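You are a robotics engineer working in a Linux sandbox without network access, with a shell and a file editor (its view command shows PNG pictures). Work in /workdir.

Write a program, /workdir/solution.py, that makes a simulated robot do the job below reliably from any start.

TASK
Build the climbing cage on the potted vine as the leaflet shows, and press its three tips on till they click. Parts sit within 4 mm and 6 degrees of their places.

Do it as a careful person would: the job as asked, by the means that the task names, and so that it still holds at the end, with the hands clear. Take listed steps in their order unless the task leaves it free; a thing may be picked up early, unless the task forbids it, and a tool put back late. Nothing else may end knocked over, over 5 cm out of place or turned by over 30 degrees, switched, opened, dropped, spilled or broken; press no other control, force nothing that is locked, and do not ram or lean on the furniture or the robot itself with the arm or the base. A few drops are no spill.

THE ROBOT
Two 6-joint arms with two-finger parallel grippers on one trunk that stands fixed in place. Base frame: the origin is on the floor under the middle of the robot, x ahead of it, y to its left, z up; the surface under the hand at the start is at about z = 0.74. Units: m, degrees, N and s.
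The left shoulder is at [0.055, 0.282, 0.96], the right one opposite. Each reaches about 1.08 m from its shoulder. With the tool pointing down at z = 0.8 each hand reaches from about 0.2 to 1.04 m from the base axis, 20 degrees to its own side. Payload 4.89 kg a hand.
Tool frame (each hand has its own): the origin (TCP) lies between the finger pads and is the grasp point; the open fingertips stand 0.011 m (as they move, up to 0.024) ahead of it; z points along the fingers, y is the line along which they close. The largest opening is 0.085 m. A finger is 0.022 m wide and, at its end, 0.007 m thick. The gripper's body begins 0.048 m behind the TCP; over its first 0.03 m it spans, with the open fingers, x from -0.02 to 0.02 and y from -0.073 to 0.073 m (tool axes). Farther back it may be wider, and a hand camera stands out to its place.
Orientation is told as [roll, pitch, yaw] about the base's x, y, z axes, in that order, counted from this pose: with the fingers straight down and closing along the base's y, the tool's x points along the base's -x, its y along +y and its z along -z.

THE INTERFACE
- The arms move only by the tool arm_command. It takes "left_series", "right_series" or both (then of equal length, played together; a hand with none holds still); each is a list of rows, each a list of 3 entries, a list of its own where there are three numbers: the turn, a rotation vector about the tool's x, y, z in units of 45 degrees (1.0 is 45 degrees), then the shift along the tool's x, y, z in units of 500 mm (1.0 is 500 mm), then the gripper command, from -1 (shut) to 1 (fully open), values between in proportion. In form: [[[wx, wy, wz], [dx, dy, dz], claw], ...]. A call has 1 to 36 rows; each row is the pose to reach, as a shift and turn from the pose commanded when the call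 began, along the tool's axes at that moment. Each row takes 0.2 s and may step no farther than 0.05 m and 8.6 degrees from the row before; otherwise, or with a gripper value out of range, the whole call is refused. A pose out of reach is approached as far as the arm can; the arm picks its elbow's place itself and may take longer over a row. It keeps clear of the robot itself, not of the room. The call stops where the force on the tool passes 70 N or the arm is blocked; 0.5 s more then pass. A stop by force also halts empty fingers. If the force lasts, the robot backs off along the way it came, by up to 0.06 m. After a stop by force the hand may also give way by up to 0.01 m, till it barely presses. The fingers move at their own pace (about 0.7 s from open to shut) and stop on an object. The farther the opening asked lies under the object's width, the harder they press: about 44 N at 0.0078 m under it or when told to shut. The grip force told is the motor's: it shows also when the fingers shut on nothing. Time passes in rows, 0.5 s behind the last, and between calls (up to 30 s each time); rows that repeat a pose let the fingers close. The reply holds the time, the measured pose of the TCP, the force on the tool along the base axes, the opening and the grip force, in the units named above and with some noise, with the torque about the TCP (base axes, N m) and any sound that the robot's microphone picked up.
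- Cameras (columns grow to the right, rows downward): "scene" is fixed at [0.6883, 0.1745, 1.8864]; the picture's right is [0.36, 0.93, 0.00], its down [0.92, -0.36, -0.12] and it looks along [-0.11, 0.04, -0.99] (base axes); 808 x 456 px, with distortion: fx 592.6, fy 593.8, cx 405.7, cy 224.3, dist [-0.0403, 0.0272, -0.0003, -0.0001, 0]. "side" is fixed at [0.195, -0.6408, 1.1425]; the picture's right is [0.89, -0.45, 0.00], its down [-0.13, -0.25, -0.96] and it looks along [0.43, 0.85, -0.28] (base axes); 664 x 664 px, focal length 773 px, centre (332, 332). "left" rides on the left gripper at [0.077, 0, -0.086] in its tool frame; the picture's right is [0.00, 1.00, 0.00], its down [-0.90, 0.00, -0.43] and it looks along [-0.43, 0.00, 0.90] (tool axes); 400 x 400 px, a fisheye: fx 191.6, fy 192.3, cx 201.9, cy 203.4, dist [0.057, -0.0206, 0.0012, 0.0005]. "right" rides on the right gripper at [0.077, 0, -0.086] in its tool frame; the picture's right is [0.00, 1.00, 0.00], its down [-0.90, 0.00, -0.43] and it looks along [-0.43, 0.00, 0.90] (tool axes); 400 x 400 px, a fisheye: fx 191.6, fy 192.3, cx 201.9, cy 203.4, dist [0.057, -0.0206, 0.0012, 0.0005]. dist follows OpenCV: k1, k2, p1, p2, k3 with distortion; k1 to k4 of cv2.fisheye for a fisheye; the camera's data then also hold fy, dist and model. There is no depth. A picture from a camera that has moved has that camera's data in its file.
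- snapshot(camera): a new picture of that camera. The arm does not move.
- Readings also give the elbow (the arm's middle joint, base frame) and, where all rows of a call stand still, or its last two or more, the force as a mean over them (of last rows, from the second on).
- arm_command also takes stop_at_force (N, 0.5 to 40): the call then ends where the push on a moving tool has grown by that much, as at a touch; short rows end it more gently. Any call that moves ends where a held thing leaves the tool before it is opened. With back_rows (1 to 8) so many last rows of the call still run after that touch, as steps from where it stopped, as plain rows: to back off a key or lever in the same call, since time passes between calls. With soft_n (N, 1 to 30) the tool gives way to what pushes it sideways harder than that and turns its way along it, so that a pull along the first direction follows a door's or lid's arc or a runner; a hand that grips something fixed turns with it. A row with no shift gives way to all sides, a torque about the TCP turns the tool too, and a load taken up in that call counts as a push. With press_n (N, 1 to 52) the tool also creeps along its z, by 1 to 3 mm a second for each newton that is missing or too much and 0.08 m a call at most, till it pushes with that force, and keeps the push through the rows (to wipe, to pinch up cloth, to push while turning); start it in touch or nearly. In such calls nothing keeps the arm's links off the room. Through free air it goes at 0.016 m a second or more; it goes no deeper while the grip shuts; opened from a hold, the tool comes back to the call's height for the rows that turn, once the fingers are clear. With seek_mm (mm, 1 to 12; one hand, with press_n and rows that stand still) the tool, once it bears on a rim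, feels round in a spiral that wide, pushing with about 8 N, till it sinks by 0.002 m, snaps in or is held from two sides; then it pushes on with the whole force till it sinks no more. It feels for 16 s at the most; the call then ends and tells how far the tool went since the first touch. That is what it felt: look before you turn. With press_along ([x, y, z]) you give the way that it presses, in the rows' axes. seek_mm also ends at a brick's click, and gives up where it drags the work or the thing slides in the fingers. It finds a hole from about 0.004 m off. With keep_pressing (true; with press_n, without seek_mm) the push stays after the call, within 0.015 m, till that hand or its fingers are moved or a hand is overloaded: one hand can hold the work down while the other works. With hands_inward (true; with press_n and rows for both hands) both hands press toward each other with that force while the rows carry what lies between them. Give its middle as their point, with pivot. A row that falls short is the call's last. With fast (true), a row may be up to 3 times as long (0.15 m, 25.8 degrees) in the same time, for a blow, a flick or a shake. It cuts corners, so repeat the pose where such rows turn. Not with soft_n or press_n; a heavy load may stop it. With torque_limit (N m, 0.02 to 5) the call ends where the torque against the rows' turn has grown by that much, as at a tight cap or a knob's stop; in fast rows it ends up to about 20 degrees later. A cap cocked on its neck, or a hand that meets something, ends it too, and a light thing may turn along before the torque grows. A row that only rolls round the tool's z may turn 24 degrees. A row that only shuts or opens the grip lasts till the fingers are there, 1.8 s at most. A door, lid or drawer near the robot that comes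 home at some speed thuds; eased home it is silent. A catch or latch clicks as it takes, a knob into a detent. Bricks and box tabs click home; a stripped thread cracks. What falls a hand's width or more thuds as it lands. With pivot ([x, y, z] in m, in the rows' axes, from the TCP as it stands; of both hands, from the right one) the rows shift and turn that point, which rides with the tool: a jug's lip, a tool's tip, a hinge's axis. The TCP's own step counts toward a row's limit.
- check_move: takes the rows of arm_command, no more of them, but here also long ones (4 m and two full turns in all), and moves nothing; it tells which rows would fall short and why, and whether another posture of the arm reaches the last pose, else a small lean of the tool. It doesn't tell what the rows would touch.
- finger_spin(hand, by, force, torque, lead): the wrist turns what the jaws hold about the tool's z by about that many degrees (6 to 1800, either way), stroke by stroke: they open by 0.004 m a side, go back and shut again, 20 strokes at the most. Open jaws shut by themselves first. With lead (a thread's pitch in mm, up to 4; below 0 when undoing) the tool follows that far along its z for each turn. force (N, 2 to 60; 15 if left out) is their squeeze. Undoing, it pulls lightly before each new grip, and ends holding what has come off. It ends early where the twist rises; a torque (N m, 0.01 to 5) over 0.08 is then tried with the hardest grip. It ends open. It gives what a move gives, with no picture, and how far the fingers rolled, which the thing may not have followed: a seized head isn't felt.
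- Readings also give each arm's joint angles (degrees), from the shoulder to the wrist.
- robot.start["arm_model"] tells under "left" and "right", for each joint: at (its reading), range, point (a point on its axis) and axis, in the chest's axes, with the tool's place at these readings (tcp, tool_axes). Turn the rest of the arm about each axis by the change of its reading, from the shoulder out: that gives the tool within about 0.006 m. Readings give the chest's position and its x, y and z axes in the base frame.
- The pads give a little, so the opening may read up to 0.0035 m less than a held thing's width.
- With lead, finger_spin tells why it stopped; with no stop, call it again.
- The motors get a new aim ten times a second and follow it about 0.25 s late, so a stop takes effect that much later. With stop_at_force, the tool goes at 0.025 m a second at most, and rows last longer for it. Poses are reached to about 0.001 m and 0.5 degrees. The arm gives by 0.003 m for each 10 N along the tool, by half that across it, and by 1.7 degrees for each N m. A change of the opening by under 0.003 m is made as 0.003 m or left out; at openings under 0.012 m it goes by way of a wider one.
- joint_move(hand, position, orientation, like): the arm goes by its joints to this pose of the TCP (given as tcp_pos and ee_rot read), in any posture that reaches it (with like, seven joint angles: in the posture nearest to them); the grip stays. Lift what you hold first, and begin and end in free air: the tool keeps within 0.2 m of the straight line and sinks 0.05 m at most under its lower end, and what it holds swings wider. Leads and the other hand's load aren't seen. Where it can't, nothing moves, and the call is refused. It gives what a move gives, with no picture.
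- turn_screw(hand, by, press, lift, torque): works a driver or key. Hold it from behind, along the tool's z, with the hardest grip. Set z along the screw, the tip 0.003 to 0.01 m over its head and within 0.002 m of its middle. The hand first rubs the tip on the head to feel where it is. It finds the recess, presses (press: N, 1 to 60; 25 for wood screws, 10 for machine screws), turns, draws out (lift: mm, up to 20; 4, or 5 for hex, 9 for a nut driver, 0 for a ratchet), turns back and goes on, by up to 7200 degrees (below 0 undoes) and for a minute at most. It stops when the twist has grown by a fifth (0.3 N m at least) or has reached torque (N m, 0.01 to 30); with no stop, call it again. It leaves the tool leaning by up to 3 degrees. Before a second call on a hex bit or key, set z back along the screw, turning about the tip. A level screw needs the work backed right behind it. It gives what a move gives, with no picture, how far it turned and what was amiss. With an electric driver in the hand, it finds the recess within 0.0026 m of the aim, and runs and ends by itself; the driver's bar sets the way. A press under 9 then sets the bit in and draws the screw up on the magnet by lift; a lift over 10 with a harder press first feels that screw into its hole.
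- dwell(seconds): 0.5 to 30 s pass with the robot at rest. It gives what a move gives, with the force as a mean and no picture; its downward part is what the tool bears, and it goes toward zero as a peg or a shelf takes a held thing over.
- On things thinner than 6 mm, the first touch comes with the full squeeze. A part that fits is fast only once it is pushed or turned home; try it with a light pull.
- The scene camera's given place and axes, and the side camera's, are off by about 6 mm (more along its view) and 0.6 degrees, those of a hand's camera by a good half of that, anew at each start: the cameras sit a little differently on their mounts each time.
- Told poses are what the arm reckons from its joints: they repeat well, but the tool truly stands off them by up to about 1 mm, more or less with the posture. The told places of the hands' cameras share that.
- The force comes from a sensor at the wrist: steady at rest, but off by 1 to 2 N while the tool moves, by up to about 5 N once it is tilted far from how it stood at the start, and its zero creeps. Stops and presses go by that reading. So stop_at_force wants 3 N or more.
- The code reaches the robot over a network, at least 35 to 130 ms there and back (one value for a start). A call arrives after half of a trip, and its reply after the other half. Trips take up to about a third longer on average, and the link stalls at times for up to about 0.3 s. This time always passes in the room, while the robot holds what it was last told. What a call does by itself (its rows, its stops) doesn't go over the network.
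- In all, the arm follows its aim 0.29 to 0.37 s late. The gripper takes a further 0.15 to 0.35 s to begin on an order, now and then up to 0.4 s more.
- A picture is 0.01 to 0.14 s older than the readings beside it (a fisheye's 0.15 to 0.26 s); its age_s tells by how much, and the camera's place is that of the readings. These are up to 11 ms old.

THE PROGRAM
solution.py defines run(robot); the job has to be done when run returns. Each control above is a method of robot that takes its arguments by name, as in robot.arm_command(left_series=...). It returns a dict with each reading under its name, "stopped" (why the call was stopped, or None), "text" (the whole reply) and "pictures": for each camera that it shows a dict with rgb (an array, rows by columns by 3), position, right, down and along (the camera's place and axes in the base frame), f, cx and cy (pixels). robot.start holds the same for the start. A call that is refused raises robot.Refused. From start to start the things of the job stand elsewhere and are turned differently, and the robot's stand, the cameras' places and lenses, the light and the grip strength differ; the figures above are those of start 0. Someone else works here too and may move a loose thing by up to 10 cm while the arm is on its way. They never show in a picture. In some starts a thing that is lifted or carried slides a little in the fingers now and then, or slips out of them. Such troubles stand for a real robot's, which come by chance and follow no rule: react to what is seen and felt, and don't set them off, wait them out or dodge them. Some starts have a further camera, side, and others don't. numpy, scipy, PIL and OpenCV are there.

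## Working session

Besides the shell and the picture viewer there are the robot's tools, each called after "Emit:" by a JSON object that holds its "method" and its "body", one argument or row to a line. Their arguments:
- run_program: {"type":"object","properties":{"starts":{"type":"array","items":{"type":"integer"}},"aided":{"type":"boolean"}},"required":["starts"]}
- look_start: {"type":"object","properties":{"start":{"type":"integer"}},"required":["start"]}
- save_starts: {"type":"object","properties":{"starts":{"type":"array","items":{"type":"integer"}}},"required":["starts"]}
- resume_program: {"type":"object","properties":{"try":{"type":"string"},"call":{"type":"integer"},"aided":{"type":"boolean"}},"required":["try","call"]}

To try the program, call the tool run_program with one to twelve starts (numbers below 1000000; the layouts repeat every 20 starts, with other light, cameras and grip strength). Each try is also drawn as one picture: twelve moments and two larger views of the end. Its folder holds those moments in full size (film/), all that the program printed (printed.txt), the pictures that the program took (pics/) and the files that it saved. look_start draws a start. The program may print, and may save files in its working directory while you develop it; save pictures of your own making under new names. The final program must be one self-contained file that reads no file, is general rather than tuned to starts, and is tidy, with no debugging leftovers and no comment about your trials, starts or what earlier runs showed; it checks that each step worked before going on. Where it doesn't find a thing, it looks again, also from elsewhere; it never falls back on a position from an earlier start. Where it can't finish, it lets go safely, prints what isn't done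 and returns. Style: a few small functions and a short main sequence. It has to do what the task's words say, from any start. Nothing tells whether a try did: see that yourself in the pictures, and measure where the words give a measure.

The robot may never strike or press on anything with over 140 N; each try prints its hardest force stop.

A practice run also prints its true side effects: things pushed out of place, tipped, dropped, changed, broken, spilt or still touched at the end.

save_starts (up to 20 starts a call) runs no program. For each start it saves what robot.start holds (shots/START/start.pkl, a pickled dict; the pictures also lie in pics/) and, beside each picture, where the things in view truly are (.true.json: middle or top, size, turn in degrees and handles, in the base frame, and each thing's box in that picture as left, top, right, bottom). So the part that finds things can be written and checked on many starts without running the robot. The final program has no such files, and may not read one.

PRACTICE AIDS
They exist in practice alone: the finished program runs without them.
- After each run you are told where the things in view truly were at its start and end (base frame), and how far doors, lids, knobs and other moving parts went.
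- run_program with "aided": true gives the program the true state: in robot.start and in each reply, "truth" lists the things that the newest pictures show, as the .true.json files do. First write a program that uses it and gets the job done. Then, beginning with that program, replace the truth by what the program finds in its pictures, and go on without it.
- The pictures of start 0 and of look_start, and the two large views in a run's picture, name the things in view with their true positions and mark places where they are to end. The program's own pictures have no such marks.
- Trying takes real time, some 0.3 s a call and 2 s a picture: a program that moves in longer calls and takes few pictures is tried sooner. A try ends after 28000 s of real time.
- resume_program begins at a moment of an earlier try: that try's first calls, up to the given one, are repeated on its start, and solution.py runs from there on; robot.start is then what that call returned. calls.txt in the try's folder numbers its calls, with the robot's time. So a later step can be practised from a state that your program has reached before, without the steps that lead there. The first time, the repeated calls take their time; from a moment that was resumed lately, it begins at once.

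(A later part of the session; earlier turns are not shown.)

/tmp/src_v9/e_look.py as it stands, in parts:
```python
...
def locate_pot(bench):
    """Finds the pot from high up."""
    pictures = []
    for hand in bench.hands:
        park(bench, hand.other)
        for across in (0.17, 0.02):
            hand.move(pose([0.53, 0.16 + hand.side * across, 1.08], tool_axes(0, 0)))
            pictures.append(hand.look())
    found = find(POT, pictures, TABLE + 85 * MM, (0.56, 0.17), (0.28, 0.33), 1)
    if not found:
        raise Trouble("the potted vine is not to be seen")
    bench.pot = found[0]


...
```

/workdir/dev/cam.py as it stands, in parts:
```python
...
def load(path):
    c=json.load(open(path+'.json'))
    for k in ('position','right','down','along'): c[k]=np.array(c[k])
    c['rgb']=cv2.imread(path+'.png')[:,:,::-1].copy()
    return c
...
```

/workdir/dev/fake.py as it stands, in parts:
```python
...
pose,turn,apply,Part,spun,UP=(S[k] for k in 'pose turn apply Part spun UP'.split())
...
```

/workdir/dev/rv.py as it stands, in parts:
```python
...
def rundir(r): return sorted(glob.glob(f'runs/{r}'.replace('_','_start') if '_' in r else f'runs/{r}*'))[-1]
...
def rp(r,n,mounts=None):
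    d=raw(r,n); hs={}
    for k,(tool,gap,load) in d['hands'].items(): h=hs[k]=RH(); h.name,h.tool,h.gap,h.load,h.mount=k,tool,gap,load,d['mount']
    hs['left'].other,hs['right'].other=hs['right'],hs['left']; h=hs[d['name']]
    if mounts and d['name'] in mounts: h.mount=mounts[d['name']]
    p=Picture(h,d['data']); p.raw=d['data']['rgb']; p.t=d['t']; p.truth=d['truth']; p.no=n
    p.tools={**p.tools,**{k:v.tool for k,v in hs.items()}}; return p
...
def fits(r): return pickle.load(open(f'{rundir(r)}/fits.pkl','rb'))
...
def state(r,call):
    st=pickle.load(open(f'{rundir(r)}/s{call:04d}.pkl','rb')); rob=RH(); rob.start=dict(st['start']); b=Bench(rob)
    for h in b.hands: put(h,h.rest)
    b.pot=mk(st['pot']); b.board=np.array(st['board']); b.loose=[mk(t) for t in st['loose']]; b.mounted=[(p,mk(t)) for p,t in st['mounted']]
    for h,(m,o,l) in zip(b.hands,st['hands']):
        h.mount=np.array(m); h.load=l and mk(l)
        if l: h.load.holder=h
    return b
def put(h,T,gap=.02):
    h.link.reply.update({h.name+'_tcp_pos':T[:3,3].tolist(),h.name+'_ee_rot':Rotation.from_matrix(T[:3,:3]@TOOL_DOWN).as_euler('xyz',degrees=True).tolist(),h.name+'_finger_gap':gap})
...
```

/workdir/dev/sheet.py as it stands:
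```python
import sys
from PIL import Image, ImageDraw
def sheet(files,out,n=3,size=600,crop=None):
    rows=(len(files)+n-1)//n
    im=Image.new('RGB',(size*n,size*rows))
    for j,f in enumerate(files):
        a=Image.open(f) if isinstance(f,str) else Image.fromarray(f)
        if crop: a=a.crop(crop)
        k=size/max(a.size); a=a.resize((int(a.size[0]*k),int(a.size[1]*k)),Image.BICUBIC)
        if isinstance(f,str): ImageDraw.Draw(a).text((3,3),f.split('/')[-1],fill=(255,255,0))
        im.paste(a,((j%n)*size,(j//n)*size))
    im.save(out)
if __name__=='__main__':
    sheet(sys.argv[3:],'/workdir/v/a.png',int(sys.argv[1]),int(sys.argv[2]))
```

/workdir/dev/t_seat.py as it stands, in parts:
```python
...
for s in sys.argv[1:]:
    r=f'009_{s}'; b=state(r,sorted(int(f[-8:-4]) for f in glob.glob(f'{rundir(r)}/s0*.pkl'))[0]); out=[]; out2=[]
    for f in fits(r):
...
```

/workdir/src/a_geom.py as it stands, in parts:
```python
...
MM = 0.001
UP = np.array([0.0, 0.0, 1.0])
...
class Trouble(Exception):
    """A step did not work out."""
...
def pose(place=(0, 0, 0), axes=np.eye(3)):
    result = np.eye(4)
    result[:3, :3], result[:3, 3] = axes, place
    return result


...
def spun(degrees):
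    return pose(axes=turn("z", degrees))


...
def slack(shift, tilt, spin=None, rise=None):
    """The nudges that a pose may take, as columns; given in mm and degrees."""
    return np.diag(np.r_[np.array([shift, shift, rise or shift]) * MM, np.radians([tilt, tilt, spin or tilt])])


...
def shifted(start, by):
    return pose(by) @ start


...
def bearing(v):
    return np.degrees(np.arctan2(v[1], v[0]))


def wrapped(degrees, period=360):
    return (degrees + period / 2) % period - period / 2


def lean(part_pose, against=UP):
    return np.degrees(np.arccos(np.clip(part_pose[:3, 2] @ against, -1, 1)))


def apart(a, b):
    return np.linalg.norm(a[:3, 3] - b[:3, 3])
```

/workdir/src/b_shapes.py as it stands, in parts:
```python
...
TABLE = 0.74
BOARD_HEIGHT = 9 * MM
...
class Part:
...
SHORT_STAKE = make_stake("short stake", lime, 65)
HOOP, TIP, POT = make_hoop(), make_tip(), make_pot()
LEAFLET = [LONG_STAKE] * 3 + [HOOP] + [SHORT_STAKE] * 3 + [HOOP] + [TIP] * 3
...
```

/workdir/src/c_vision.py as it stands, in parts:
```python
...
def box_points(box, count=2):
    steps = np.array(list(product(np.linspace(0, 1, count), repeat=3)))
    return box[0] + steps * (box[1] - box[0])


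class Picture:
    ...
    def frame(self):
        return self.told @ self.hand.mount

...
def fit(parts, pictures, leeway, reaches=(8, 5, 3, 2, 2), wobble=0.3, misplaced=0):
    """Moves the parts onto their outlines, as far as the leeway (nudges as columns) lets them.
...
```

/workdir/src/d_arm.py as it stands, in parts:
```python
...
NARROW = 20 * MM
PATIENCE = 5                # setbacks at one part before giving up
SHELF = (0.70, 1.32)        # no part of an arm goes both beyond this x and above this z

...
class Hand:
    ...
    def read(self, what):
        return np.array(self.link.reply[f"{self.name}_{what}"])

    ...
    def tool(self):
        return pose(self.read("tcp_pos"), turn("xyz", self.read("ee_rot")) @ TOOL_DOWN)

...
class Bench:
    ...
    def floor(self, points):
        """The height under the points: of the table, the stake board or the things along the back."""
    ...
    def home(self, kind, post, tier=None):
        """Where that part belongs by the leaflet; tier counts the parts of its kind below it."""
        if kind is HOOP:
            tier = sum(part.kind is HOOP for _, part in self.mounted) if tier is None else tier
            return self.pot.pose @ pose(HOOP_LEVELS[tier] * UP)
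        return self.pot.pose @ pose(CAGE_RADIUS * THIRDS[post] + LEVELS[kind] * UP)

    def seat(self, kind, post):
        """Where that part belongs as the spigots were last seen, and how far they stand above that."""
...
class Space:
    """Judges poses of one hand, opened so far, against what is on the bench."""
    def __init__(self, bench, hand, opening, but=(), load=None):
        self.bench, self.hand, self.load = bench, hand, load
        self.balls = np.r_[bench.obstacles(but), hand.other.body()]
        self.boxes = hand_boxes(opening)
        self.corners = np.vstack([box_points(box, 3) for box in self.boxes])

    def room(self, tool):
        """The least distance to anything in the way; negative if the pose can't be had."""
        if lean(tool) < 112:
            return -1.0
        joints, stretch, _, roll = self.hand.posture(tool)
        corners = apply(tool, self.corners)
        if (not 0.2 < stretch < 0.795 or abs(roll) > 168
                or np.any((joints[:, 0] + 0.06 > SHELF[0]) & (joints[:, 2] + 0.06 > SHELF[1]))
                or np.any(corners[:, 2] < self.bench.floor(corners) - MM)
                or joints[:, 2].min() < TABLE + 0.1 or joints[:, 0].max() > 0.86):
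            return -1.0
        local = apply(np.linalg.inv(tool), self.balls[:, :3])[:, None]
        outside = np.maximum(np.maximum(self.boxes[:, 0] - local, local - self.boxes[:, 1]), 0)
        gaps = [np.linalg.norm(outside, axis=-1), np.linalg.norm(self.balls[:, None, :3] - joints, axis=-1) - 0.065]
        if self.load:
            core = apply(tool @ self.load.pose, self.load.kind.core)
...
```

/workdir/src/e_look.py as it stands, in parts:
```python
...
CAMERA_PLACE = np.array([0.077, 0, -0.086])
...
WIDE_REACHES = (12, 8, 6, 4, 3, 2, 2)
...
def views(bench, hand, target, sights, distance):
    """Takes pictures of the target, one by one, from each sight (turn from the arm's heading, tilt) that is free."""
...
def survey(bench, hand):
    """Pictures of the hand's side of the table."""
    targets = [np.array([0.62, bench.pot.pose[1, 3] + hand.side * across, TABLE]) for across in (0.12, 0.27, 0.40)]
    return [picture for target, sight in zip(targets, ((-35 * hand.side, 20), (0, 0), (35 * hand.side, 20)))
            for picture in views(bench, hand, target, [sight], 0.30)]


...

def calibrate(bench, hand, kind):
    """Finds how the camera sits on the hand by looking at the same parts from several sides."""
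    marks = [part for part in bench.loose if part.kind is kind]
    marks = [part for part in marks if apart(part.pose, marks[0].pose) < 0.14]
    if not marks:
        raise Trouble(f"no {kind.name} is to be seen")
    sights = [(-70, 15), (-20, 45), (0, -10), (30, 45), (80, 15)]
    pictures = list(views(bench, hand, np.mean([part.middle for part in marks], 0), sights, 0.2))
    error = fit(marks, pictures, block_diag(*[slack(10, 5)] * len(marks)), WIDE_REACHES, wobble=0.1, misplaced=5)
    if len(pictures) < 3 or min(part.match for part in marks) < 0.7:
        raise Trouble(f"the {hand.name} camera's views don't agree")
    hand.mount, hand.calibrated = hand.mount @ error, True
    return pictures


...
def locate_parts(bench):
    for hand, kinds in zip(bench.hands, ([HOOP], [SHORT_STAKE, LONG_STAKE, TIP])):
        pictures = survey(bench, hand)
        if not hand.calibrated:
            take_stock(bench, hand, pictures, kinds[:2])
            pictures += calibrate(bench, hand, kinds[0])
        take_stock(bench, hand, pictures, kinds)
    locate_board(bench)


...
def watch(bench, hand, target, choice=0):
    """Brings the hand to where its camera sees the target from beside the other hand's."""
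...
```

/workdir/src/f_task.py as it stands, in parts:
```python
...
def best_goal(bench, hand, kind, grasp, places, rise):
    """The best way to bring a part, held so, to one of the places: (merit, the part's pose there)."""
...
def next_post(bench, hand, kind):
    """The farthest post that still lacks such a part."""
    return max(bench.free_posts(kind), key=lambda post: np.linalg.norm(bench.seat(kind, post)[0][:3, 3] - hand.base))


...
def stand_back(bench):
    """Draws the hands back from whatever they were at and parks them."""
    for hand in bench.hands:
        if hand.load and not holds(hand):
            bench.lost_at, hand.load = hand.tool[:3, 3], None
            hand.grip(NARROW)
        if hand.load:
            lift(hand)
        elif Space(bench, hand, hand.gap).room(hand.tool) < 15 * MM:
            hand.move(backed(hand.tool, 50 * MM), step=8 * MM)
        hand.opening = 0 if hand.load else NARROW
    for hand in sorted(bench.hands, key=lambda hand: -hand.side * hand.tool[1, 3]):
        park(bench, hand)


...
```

View /workdir/v/a.png

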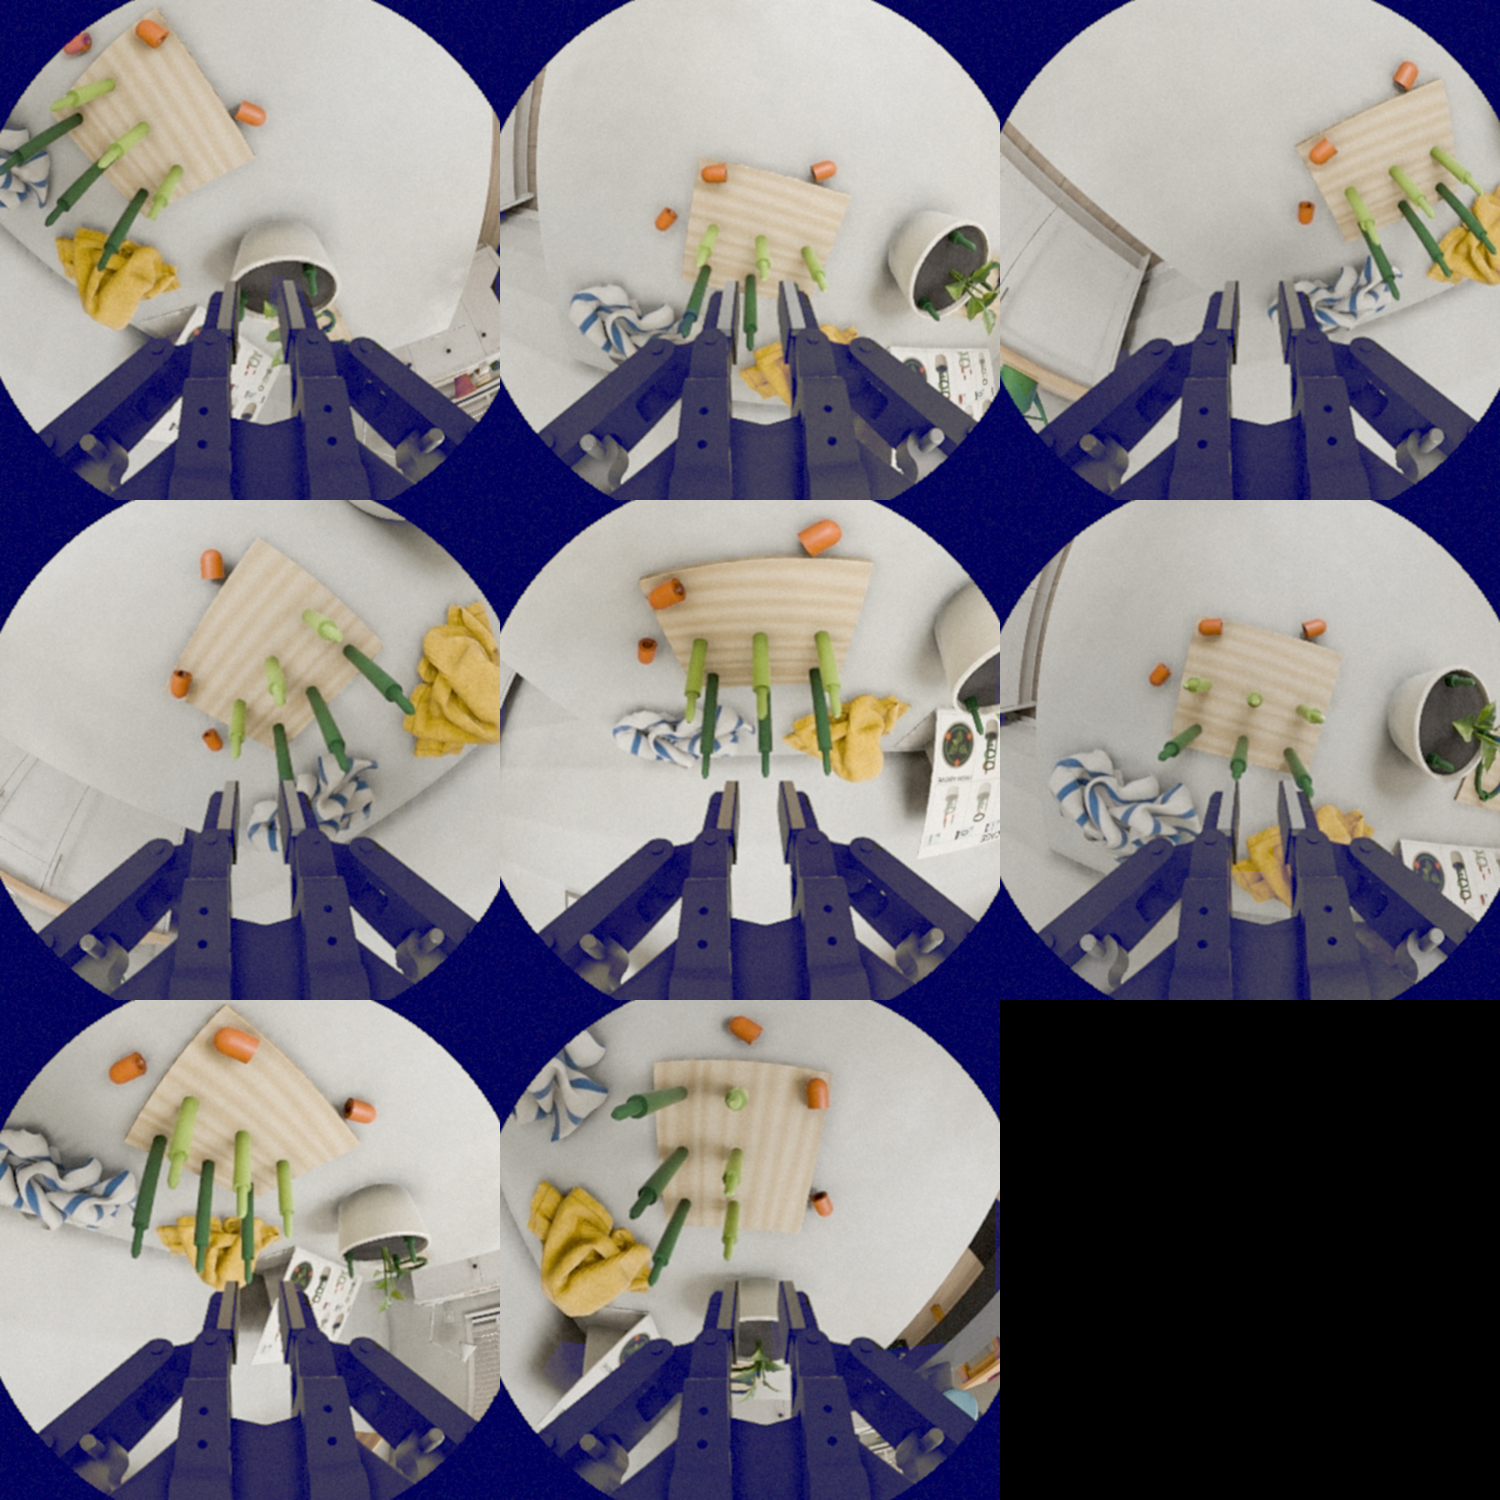

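```bash
cd /workdir; cat > dev/t_cal2.py <<'E'
exec(open('/workdir/dev/rv.py').read().split("if __name__")[0])
for r in sys.argv[1:]:
    F=fits(r); out=[]
    for name,k in (('left',HOOP),('right',SHORT_STAKE)):
        fs=[f for f in F if f['parts'] and f['parts'][0][0]==k.name and list(f['mounts'])==[name]]
        sv=[f for f in fs if len(f['pics'])==3 and f['before'] is None]; cs=[f for f in fs if len(f['pics'])==5 and f['before'] is not None]
        if not sv or not cs: continue
        sv,cs=sv[0],cs[0]; I={name:np.eye(4)}
        for mode in (0,1,2):
            S=[rp(r,n,I) for n in sv['pics']]; C=[rp(r,n,I) for n in cs['pics']]
            marks=[p for p in map(mk,sv['parts']) if lean(p.pose)<10]; marks=[p for p in marks if apart(p.pose,marks[0].pose)<.14]
            eye=np.mean([p.told[:3,3] for p in S],0); m=np.eye(4)
            for p in marks:
                ray=p.pose[:3,3]-eye
                p.pose=pose(eye+ray*(.749-eye[2])/ray[2])@spun(bearing(p.pose[:,0]))
            lee=block_diag(*[slack(10,0.5,5,1.5)]*len(marks))
            for P in ([[C,C],[S+C,S+C],[S,S+C,S+C]][mode]):
                for p in S+C: p.hand.mount=m
                m=fit(marks,P,lee,WIDE_REACHES,wobble=.1,misplaced=5)@m
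            out.append(f"{name[0]}{mode} {m[:3,3]*1e3} z{marks[0].pose[2,3]*1e3:.1f} m{min(p.match for p in marks):.2f}")
    print(r,' | '.join(out),flush=True)
E
(python3 dev/t_cal2.py 012_14 012_17 012_23 012_19 > /tmp/c1 &  python3 dev/t_cal2.py 012_13 012_16 012_32 009_3 009_7 > /tmp/c2; wait); cat /tmp/c1 /tmp/c2
```

```text
012_14 l0 [-3.13  0.96 -3.8 ] z749.3 m0.92 | l1 [-2.36  1.79 -3.76] z749.3 m0.94 | l2 [-2.36  1.79 -3.77] z749.3 m0.93 | r0 [-4.09 -0.55  8.26] z749.5 m0.90 | r1 [-3.27 -0.31  6.99] z749.4 m0.91 | r2 [-3.27 -0.28  6.99] z749.4 m0.91
012_17 l0 [3.58 1.13 1.58] z749.0 m0.89 | l1 [4.03 2.   1.72] z749.0 m0.90 | l2 [4.03 1.99 1.72] z749.0 m0.90 | r0 [ 12.56 -11.99  -4.37] z739.5 m0.57 | r1 [ 10.59 -11.46   2.1 ] z739.2 m0.46 | r2 [ 10.49 -12.19   2.21] z739.0 m0.46
012_23 l0 [-1.82  0.94 -7.48] z749.3 m0.90 | l1 [-1.56  1.93 -7.36] z749.3 m0.91 | l2 [-1.55  1.94 -7.36] z749.3 m0.91 | r0 [2.03 2.13 7.04] z750.8 m0.86 | r1 [2.25 1.76 7.58] z750.7 m0.89 | r2 [2.23 1.81 7.59] z750.7 m0.89
012_19 l0 [-2.32 -4.09 -4.87] z749.3 m0.90 | l1 [-2.34 -3.83 -4.74] z749.3 m0.91 | l2 [-2.34 -3.82 -4.74] z749.3 m0.91 | r0 [ 1.6  -3.42 -6.7 ] z749.4 m0.87 | r1 [ 1.66 -2.72 -7.65] z749.6 m0.88 | r2 [ 1.66 -2.69 -7.65] z749.6 m0.88
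012_13 l0 [ 2.87 -0.96  5.28] z749.1 m0.93 | l1 [2.28 0.06 5.4 ] z749.1 m0.93 | l2 [2.28 0.06 5.4 ] z749.1 m0.93 | r0 [-3.32 -0.14 -5.33] z750.5 m0.86 | r1 [-2.27  0.49 -7.13] z750.5 m0.88 | r2 [-2.23  0.47 -7.16] z750.5 m0.88
012_16 r0 [-0.8  -0.06  4.14] z749.6 m0.88 | r1 [-0.72 -0.03  3.1 ] z749.4 m0.86 | r2 [-0.74 -0.01  3.1 ] z749.4 m0.86
012_32 r0 [-0.59  3.58  0.03] z748.8 m0.89 | r1 [-0.03  3.6  -1.09] z748.9 m0.88 | r2 [-0.02  3.63 -1.11] z749.0 m0.88
009_3 l0 [-1.07  0.96 -1.05] z748.7 m0.87 | l1 [-1.92  2.55 -0.67] z748.7 m0.90 | l2 [-1.92  2.55 -0.68] z748.7 m0.90
009_7 l0 [2.84 1.24 0.61] z749.3 m0.94 | l1 [4.15 0.97 0.59] z749.3 m0.95 | l2 [4.15 0.96 0.59] z749.3 m0.95 | r0 [ 2.86 -0.65 -2.29] z748.9 m0.85 | r1 [ 3.01 -0.03 -4.  ] z748.9 m0.86 | r2 [ 2.99  0.03 -3.98] z748.9 m0.86
```

```bash
cd /workdir; ls shots; python3 - <<'E'
import pickle,glob,numpy as np
for i in range(20):
    s=pickle.load(open(f'shots/{i}/start.pkl','rb'))
    print(i,s['left_tcp_pos'],s['left_ee_rot'],s['right_tcp_pos'],s['right_ee_rot'],s['chest position'])
E
grep -h "did not\||" runs/012_start{15,20,31,16}/log.txt | grep -v "fit#\|stop_at_force" | cut -c1-330 | head -20
```

```text
0
1
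10
11
12
13
14
15
16
17
18
19
2
3
4
5
6
7
8
9
0 [0.4909, 0.271, 1.1177] [0.0, -0.1, -0.1] [0.522, -0.2044, 1.0777] [0.0, 0.0, 0.0] [-0.0001, 0.0001, 0.9601]
1 [0.5151, 0.2214, 1.0743] [0.0, 0.0, 0.0] [0.5316, -0.1777, 1.0985] [0.0, 0.0, 0.0] [0.0001, -0.0, 0.9601]
2 [0.5946, 0.3249, 1.0336] [-0.1, 0.0, 0.2] [0.5189, -0.212, 1.0749] [0.0, 0.0, 0.0] [-0.0, 0.0001, 0.9602]
3 [0.6242, 0.3979, 1.0432] [-0.2, 0.0, 0.1] [0.5847, -0.1642, 1.0178] [0.0, 0.0, 0.0] [0.0, 0.0002, 0.96]
4 [0.6726, 0.3726, 1.0449] [0.0, 0.0, 0.0] [0.5139, -0.2231, 1.0768] [0.0, 0.0, 0.1] [-0.0002, 0.0001, 0.9601]
5 [0.6547, 0.2625, 1.0762] [0.0, 0.0, 0.0] [0.6077, -0.269, 1.037] [0.0, 0.0, 0.0] [-0.0001, -0.0001, 0.9599]
6 [0.662, 0.2395, 1.0246] [0.0, 0.0, 0.1] [0.6762, -0.3054, 1.0212] [0.0, 0.0, 0.0] [-0.0001, -0.0002, 0.9601]
7 [0.5733, 0.3733, 1.1188] [0.1, 0.0, 0.1] [0.534, -0.172, 1.0601] [0.0, 0.0, 0.0] [0.0001, 0.0001, 0.96]
8 [0.5026, 0.2482, 1.0925] [0.0, 0.0, 0.0] [0.5905, -0.2208, 1.1203] [0.0, 0.0, 0.0] [0.0001, 0.0001, 0.96]
9 [0.6225, 0.4303, 1.0595] [0.0, 0.0, 0.0] [0.5628, -0.1924, 1.0289] [0.0, 0.0, 0.0] [0.0, 0.0001, 0.96]
10 [0.5363, 0.1637, 1.1004] [0.0, -0.1, 0.1] [0.5574, -0.2284, 1.0471] [0.0, 0.0, 0.0] [0.0001, 0.0001, 0.9599]
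11 [0.6007, 0.294, 1.11] [0.0, 0.0, 0.0] [0.5523, -0.0953, 1.0261] [0.0, -0.1, 0.0] [0.0, -0.0, 0.96]
12 [0.6628, 0.4262, 1.0617] [0.0, 0.0, 0.0] [0.5352, -0.1669, 1.1078] [0.0, 0.0, 0.0] [0.0, 0.0001, 0.96]
13 [0.5733, 0.1845, 1.062] [0.0, 0.0, 0.0] [0.6201, -0.3238, 1.0509] [0.0, -0.1, 0.1] [-0.0001, 0.0001, 0.9601]
14 [0.6189, 0.1707, 1.0631] [0.0, 0.0, 0.1] [0.6269, -0.3212, 1.0537] [0.0, 0.0, 0.1] [-0.0001, 0.0001, 0.96]
15 [0.5535, 0.0924, 1.0866] [0.0, 0.0, 0.1] [0.6507, -0.3967, 1.0602] [0.0, 0.0, 0.0] [-0.0002, 0.0001, 0.96]
16 [0.6356, 0.2629, 1.1243] [0.0, -0.1, 0.0] [0.5388, -0.1551, 1.0413] [0.0, 0.0, 0.0] [0.0001, -0.0001, 0.9599]
17 [0.5908, 0.2449, 1.0232] [0.0, 0.1, 0.1] [0.5404, -0.2595, 1.048] [0.0, 0.0, 0.0] [-0.0001, 0.0001, 0.96]
18 [0.6676, 0.242, 1.0327] [-0.1, 0.0, 0.0] [0.6234, -0.3319, 1.0595] [0.0, -0.1, 0.0] [-0.0, -0.0001, 0.96]
19 [0.5412, 0.146, 1.0779] [0.0, 0.0, 0.0] [0.6436, -0.3348, 1.0613] [0.0, 0.0, 0.1] [0.0, -0.0001, 0.96]
!! TROUBLE calibrate the left hand did not get there: None
!! TROUBLE calibrate the left hand did not get there: None
!! TROUBLE calibrate the left hand did not get there: None
!! TROUBLE calibrate the left hand did not get there: None
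!! TROUBLE calibrate the left hand did not get there: None
!! TROUBLE calibrate the left hand did not get there: None
!! TROUBLE calibrate the left hand did not get there: None
!! TROUBLE calibrate the left hand did not get there: None
!! TROUBLE calibrate the left hand did not get there: None
!! TROUBLE calibrate the left hand did not get there: None
!! TROUBLE calibrate the left hand did not get there: None
!! TROUBLE calibrate the left hand did not get there: None
!! TROUBLE calibrate the left hand did not get there: None
!! TROUBLE calibrate the left hand did not get there: None
!! TROUBLE calibrate the left hand did not get there: None
!! TROUBLE try_on the left hand did not get there: None
```

```bash
cd /workdir; python3 - <<'E'
import re
def sub(f,a,b):
    s=open(f).read(); assert s.count(a)==1,(f,a,s.count(a)); open(f,'w').write(s.replace(a,b))
sub('src/d_arm.py','''        self.corners = np.vstack([box_points(box, 3) for box in self.boxes])

    def room(self, tool):
        """The least distance to anything in the way; negative if the pose can't be had."""
        if lean(tool) < 112:
            return -1.0
        joints, stretch, _, roll = self.hand.posture(tool)
        corners = apply(tool, self.corners)
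        if (not 0.2 < stretch < 0.795 or abs(roll) > 168
                or np.any((joints[:, 0] + 0.06 > SHELF[0]) & (joints[:, 2] + 0.06 > SHELF[1]))
                or np.any(corners[:, 2] < self.bench.floor(corners) - MM)
                or joints[:, 2].min() < TABLE + 0.1 or joints[:, 0].max() > 0.86):
            return -1.0
        local =''','''        self.corners = np.vstack([box_points(box, 3) for box in self.boxes])
        self.tolerated = np.maximum(self.excess(hand.tool, hand.posture(hand.tool)) + MM, 0)

    def excess(self, tool, posture):
        """How far the pose goes beyond each limit of the arm and of the room; a degree counts as a millimetre."""
        (joints, stretch, _, roll), corners = posture, apply(tool, self.corners)
        return np.array([(112 - lean(tool)) * MM, (abs(roll) - 168) * MM, 0.29 - stretch, stretch - 0.795,
                         np.min(joints[:, ::2] - SHELF, axis=1).max(), joints[:, 0].max() - 0.86,
                         np.max(self.bench.floor(corners) - corners[:, 2]) - MM, TABLE + 0.1 - joints[:, 2].min()])

    def room(self, tool):
        """The least distance to anything in the way; negative if the pose is farther beyond a limit than the hand is."""
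        posture = self.hand.posture(tool)
        if np.any(self.excess(tool, posture) > self.tolerated):
            return -1.0
        joints = posture[0]
        local =''')
sub('src/d_arm.py','SHELF = (0.70, 1.32)        # no part of an arm goes both beyond this x and above this z','SHELF = (0.64, 1.26)        # no joint of an arm goes both beyond this x and above this z')
sub('src/f_task.py','elif Space(bench, hand, hand.gap).room(hand.tool) < 15 * MM:','elif Space(bench, hand, hand.gap).room(hand.tool) < 15 * MM or hand.tool[2, 3] < TABLE + 0.06:')
sub('src/e_look.py','''    targets = [np.array([0.62, bench.pot.pose[1, 3] + hand.side * across, TABLE]) for across in (0.12, 0.27, 0.40)]
    return [picture for target, sight in zip(targets, ((-35 * hand.side, 20), (0, 0), (35 * hand.side, 20)))
            for picture in views(bench, hand, target, [sight], 0.30)]
''','''    pictures = []
    for across, tilt in ((0.15, 25), (0.28, 5), (0.42, 25)):
        target = np.array([0.64, bench.pot.pose[1, 3] + hand.side * across, TABLE])
        pictures += views(bench, hand, target, [(0, tilt)], 0.30)
    return pictures
''')
sub('src/e_look.py','''def calibrate(bench, hand, kind):
    """Finds how the camera sits on the hand by looking at the same parts from several sides."""
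    marks = [part for part in bench.loose if part.kind is kind]
    marks = [part for part in marks if apart(part.pose, marks[0].pose) < 0.14]
    if not marks:
        raise Trouble(f"no {kind.name} is to be seen")
    sights = [(-70, 15), (-20, 45), (0, -10), (30, 45), (80, 15)]
    pictures = list(views(bench, hand, np.mean([part.middle for part in marks], 0), sights, 0.2))
    error = fit(marks, pictures, block_diag(*[slack(10, 5)] * len(marks)), WIDE_REACHES, wobble=0.1, misplaced=5)
    if len(pictures) < 3 or min(part.match for part in marks) < 0.7:
        raise Trouble(f"the {hand.name} camera's views don't agree")
    hand.mount, hand.calibrated = hand.mount @ error, True
    return pictures
''','''def calibrate(bench, hand, kind, pictures):
    """Finds how the camera sits on the hand from more pictures, from all sides, of parts on their board."""
    marks = [part for part in bench.loose if part.kind is kind and lean(part.pose) < 10]
    marks = [part for part in marks if apart(part.pose, marks[0].pose) < 0.14]
    if not marks:
        raise Trouble(f"no {kind.name} is to be seen")
    eye = np.mean([picture.frame[:3, 3] for picture in pictures], 0)
    for part in marks:
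        ray = part.pose[:3, 3] - eye
        part.pose = pose(eye + ray * (TABLE + BOARD_HEIGHT - eye[2]) / ray[2]) @ spun(bearing(part.pose[:, 0]))
    sights = [(-70, 15), (-20, 45), (0, -10), (30, 45), (80, 15)]
    pictures += views(bench, hand, np.mean([part.middle for part in marks], 0), sights, 0.2)
    leeway = block_diag(*[slack(10, 0.5, 5, 1.5)] * len(marks))
    for _ in range(2):
        hand.mount = fit(marks, pictures, leeway, WIDE_REACHES, wobble=0.1, misplaced=5) @ hand.mount
    hand.calibrated = len(pictures) > 4 and np.median([part.match for part in marks]) > 0.72
    if not hand.calibrated:
        hand.mount = np.eye(4)
        raise Trouble(f"the {hand.name} camera's views don't agree")
''')
sub('src/e_look.py','            pictures += calibrate(bench, hand, kinds[0])\n','            calibrate(bench, hand, kinds[0], pictures)\n')
E
dev/mk.sh; (python3 dev/fake.py 4 > /tmp/f4 2>&1 & python3 dev/fake.py 15 > /tmp/f15 2>&1; wait); tail -5 /tmp/f4 /tmp/f15
```

```text
1314 solution.pytail: option used in invalid context -- 5
```

```bash
cd /workdir; cat /tmp/f4 /tmp/f15; grep -h "TROUBLE\|mount \[" /tmp/fake4/log.txt /tmp/fake15/log.txt; grep -h "find#" /tmp/fake15/log.txt | head -8 | cut -c1-250
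```

```text
The cage is built and its tips are pressed on.
troubles [] heard ['snap', 'snap', 'snap'] mounted 11 cpu 118
layout 4 done 11 t 702
The cage is built and its tips are pressed on.
troubles [] heard ['snap', 'snap', 'snap'] mounted 11 cpu 112
layout 15 done 11 t 641
 mount [ 2.1 -0.9  2.9] [ 0.2 -0.  -0.2]
 mount [0. 0. 0.] [ 0. -0. -0.]
 mount [ 2.1 -0.5  3. ] [ 0.3 -0.  -0.2]
 mount [0.  0.1 0. ] [ 0.  0. -0.]
 mount [ 1.9 -1.   3. ] [ 0.2  0.  -0.2]
 mount [0. 0. 0.] [ 0. -0. -0.]
 mount [ 2. -1.  3.] [ 0.2 -0.  -0.2]
 mount [0. 0. 0.] [ 0. -0. -0.]
 find#6 hoop [7, 8, 9]  [521.4 301.7 751.6] lean 0.4/-104 m0.92/1158;  [536.2 518.8 752. ] lean 0.1/-118 m0.93/956
 find#9 hoop [7, 8, 9, 10, 11, 12]  [522.  303.  748.9] lean 0.0/-114 m0.93/2649;  [536.  520.1 748.9] lean 0.1/49 m0.93/1433
 find#10 short stake [13, 14, 15]  [ 597.6 -118.4  752.1] lean 0.3/-132 m0.97/308;  [ 597.3 -180.6  752.1] lean 0.3/-151 m0.91/285;  [ 597.2 -242.5  751.9] lean 0.3/-154 m0.90/284
 find#11 long stake [13, 14, 15]  [ 655.  -242.7  752.3] lean 0.2/-153 m0.95/421;  [ 655.1 -180.7  752.7] lean 0.3/-133 m0.95/422;  [ 655.7 -118.7  752.6] lean 0.4/-138 m0.96/386
 find#14 short stake [13, 14, 15, 16, 17, 18, 19]  [ 597.6 -116.9  749. ] lean 0.1/-149 m0.95/708;  [ 597.5 -241.1  749. ] lean 0.0/75 m0.90/661;  [ 597.6 -179.   749. ] lean 0.1/166 m0.89/658
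 find#15 long stake [13, 14, 15, 16, 17, 18, 19]  [ 655.6 -116.9  748.8] lean 0.1/-129 m0.97/986;  [ 655.6 -241.1  748.9] lean 0.1/143 m0.97/982;  [ 655.6 -179.   748.9] lean 0.0/-156 m0.96/968
 find#16 tip [13, 14, 15, 16, 17, 18, 19]  [ 510.5 -224.1  759.1] lean 90.1/-67 m1.00/495;  [ 521.1 -198.4  759.1] lean 90.2/6 m1.00/472;  [ 530.6 -114.6  758.7] lean 89.4/15 m1.00/453
 find#17 long stake [20, 21]  [ 655.6 -241.1  749. ] lean 0.1/79 m0.98/327
```

```bash
cd /workdir; python3 - <<'E'
import json,numpy as np
P=[];B=[];H=[]
for lay in range(20):
    th={}
    for c in ['scene','side','left','right']:
        for t in json.load(open(f'shots/{lay}/pics/000_{c}.true.json'))['things']: th[(t['name'],tuple(t['centre']))]=t
    P+=[k[1] for k in th if k[0]=='potted vine']; B+=[k[1] for k in th if k[0]=='long stake']; H+=[k[1] for k in th if k[0]=='cage hoop']
for n,a in (('pot',P),('long',B),('hoop',H)): print(n,np.min(a,0),np.max(a,0))
E
cat > dev/t_watch.py <<'E'
exec(open('/workdir/dev/rv.py').read().split("if __name__")[0])
import glob
r='012_13'; call=sorted(int(f[-8:-4]) for f in glob.glob(rundir(r)+'/s0*.pkl'))[1]
rng=np.random.default_rng(int(sys.argv[1])); got={}
def travel(b,h,g): got['g']=g
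for trial in range(int(sys.argv[2])):
    b=state(r,call); b.loose=[]; x,y=rng.uniform(.42,.76),rng.uniform(0.0,.36)
    b.pot.pose=pose([x,y,.74])@spun(rng.uniform(0,120)); b.board=pose([max(x,.58),y-.25,.749]); out=[]
    for kind in LEAFLET:
        hand=b.hands[0 if kind is HOOP else 1]
        for h in b.hands: put(h,h.rest)
        post=next_post(b,hand,kind); seat,standing=b.seat(kind,post)
        g=kind.grasps[0][1]; merit,goal=best_goal(b,hand,kind,g,[seat],.07); s=''
        if kind is HOOP: merit,goal,g=max(((*best_goal(b,hand,kind,g,[seat],.07),g) for c,g in kind.grasps[:2]),key=lambda o:o[0])
        if merit==-np.inf: s='NOGOAL'
        else:
            put(hand,shifted(goal@g,(standing+.028)*UP)); t=seat[:3,3]+standing*UP; watch(b,hand.other,t)
            sp=Space(b,hand.other,NARROW); eye=apply(got['g'],CAMERA_PLACE); rm=sp.room(got['g'])
            ang=abs(wrapped(bearing(t-eye)-bearing(t-apply(hand.tool,CAMERA_PLACE))))
            s=f"{ang:.0f}"+('' if rm>.03 else f'!room{rm*1e3:.0f}')
        out.append(s); b.mounted.append((post,Part(kind,b.home(kind,post))))
    print(f'{x:.2f} {y:.2f}',*out,flush=True)
E
(python3 dev/t_watch.py 1 14 > /tmp/w1 2>&1 & python3 dev/t_watch.py 2 14 > /tmp/w2 2>&1; wait); sort /tmp/w1 /tmp/w2
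```

```text
pot [0.481 0.075 0.825] [0.644 0.251 0.825]
long [ 0.648 -0.243  0.813] [0.748 0.092 0.813]
hoop [0.522 0.303 0.753] [0.677 0.652 0.755]
0.43 0.19 130 100 85 104!room22 90 105 120 104!room22 105 90 90
0.43 0.27 125 95!room11 95 95!room14 105 105 90 95!room14 105 90 90
0.44 0.23 153 117 132!room27 48 105 105 105 48 105 90 105
0.45 0.22 162 117 117 33!room18 105 120 105 33!room18 105 90 105
0.48 0.02 108 63 108 126 105 120 105 126 105 105 105
0.49 0.09 60 120 120 51 120 105 120 51 90 90 90
0.49 0.32 142 128 97 27!room12 90 90 105 18!room7 105 90 90
0.51 0.06 71 56 56 99 90 120 105 99 105 90 105
0.51 0.11 68 113 128 58 105 105 120 58 90 90 105
0.52 0.17 73 148 43!room26 98 105 105 120 98 90 90 105
0.53 0.28 96 96 66 104 90 90 105 104 105 105 90
0.53 0.33 117 102 177 99 105 105 90 99 105 105 90
0.55 0.07 117 72 102 118 90 105 90 118 90 105 90
0.57 0.05 108 108 63 96!room15 90 90 105 96!room15 90 105 105
0.57 0.24 111 96 96 105 90 105 105 105 90 90 90
0.57 0.32 134 179 89 86!room8 105 90 90 26!room5 90 90 105
0.59 0.32 138 138 108 39!room15 105 90 90 24!room9 90 90 90
0.59 0.34 107 122 178 93 NOGOAL 105 90 93 90 90 105
0.60 0.04 135 105 90 35!room21 90 90 90 35!room21 90 105 90
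0.60 0.21 73 118 118 49 90 90 105 49 90 90 90
0.64 0.20 78 48 63 126 90 90 90 111!room28 105 90 90
0.64 0.35 NOGOAL 142 97 17!room7 NOGOAL 90 90 17!room7 90 90 105
0.66 0.04 88 62 103 117 90 90 90 117 105 90 90
0.68 0.22 110 110 110 60 90 90 90 60!room11 90 90 90
0.70 0.15 111 96!room12 81 NOGOAL 90 90 90 NOGOAL 75 90 75
0.71 0.23 109 94 64 NOGOAL NOGOAL 90 90 NOGOAL 90 90 105
0.74 0.11 111 96 66 NOGOAL NOGOAL 90 90 NOGOAL 60!room25 90 105
0.75 0.26 NOGOAL 95 65 NOGOAL NOGOAL NOGOAL 90 NOGOAL 90 90 90
```

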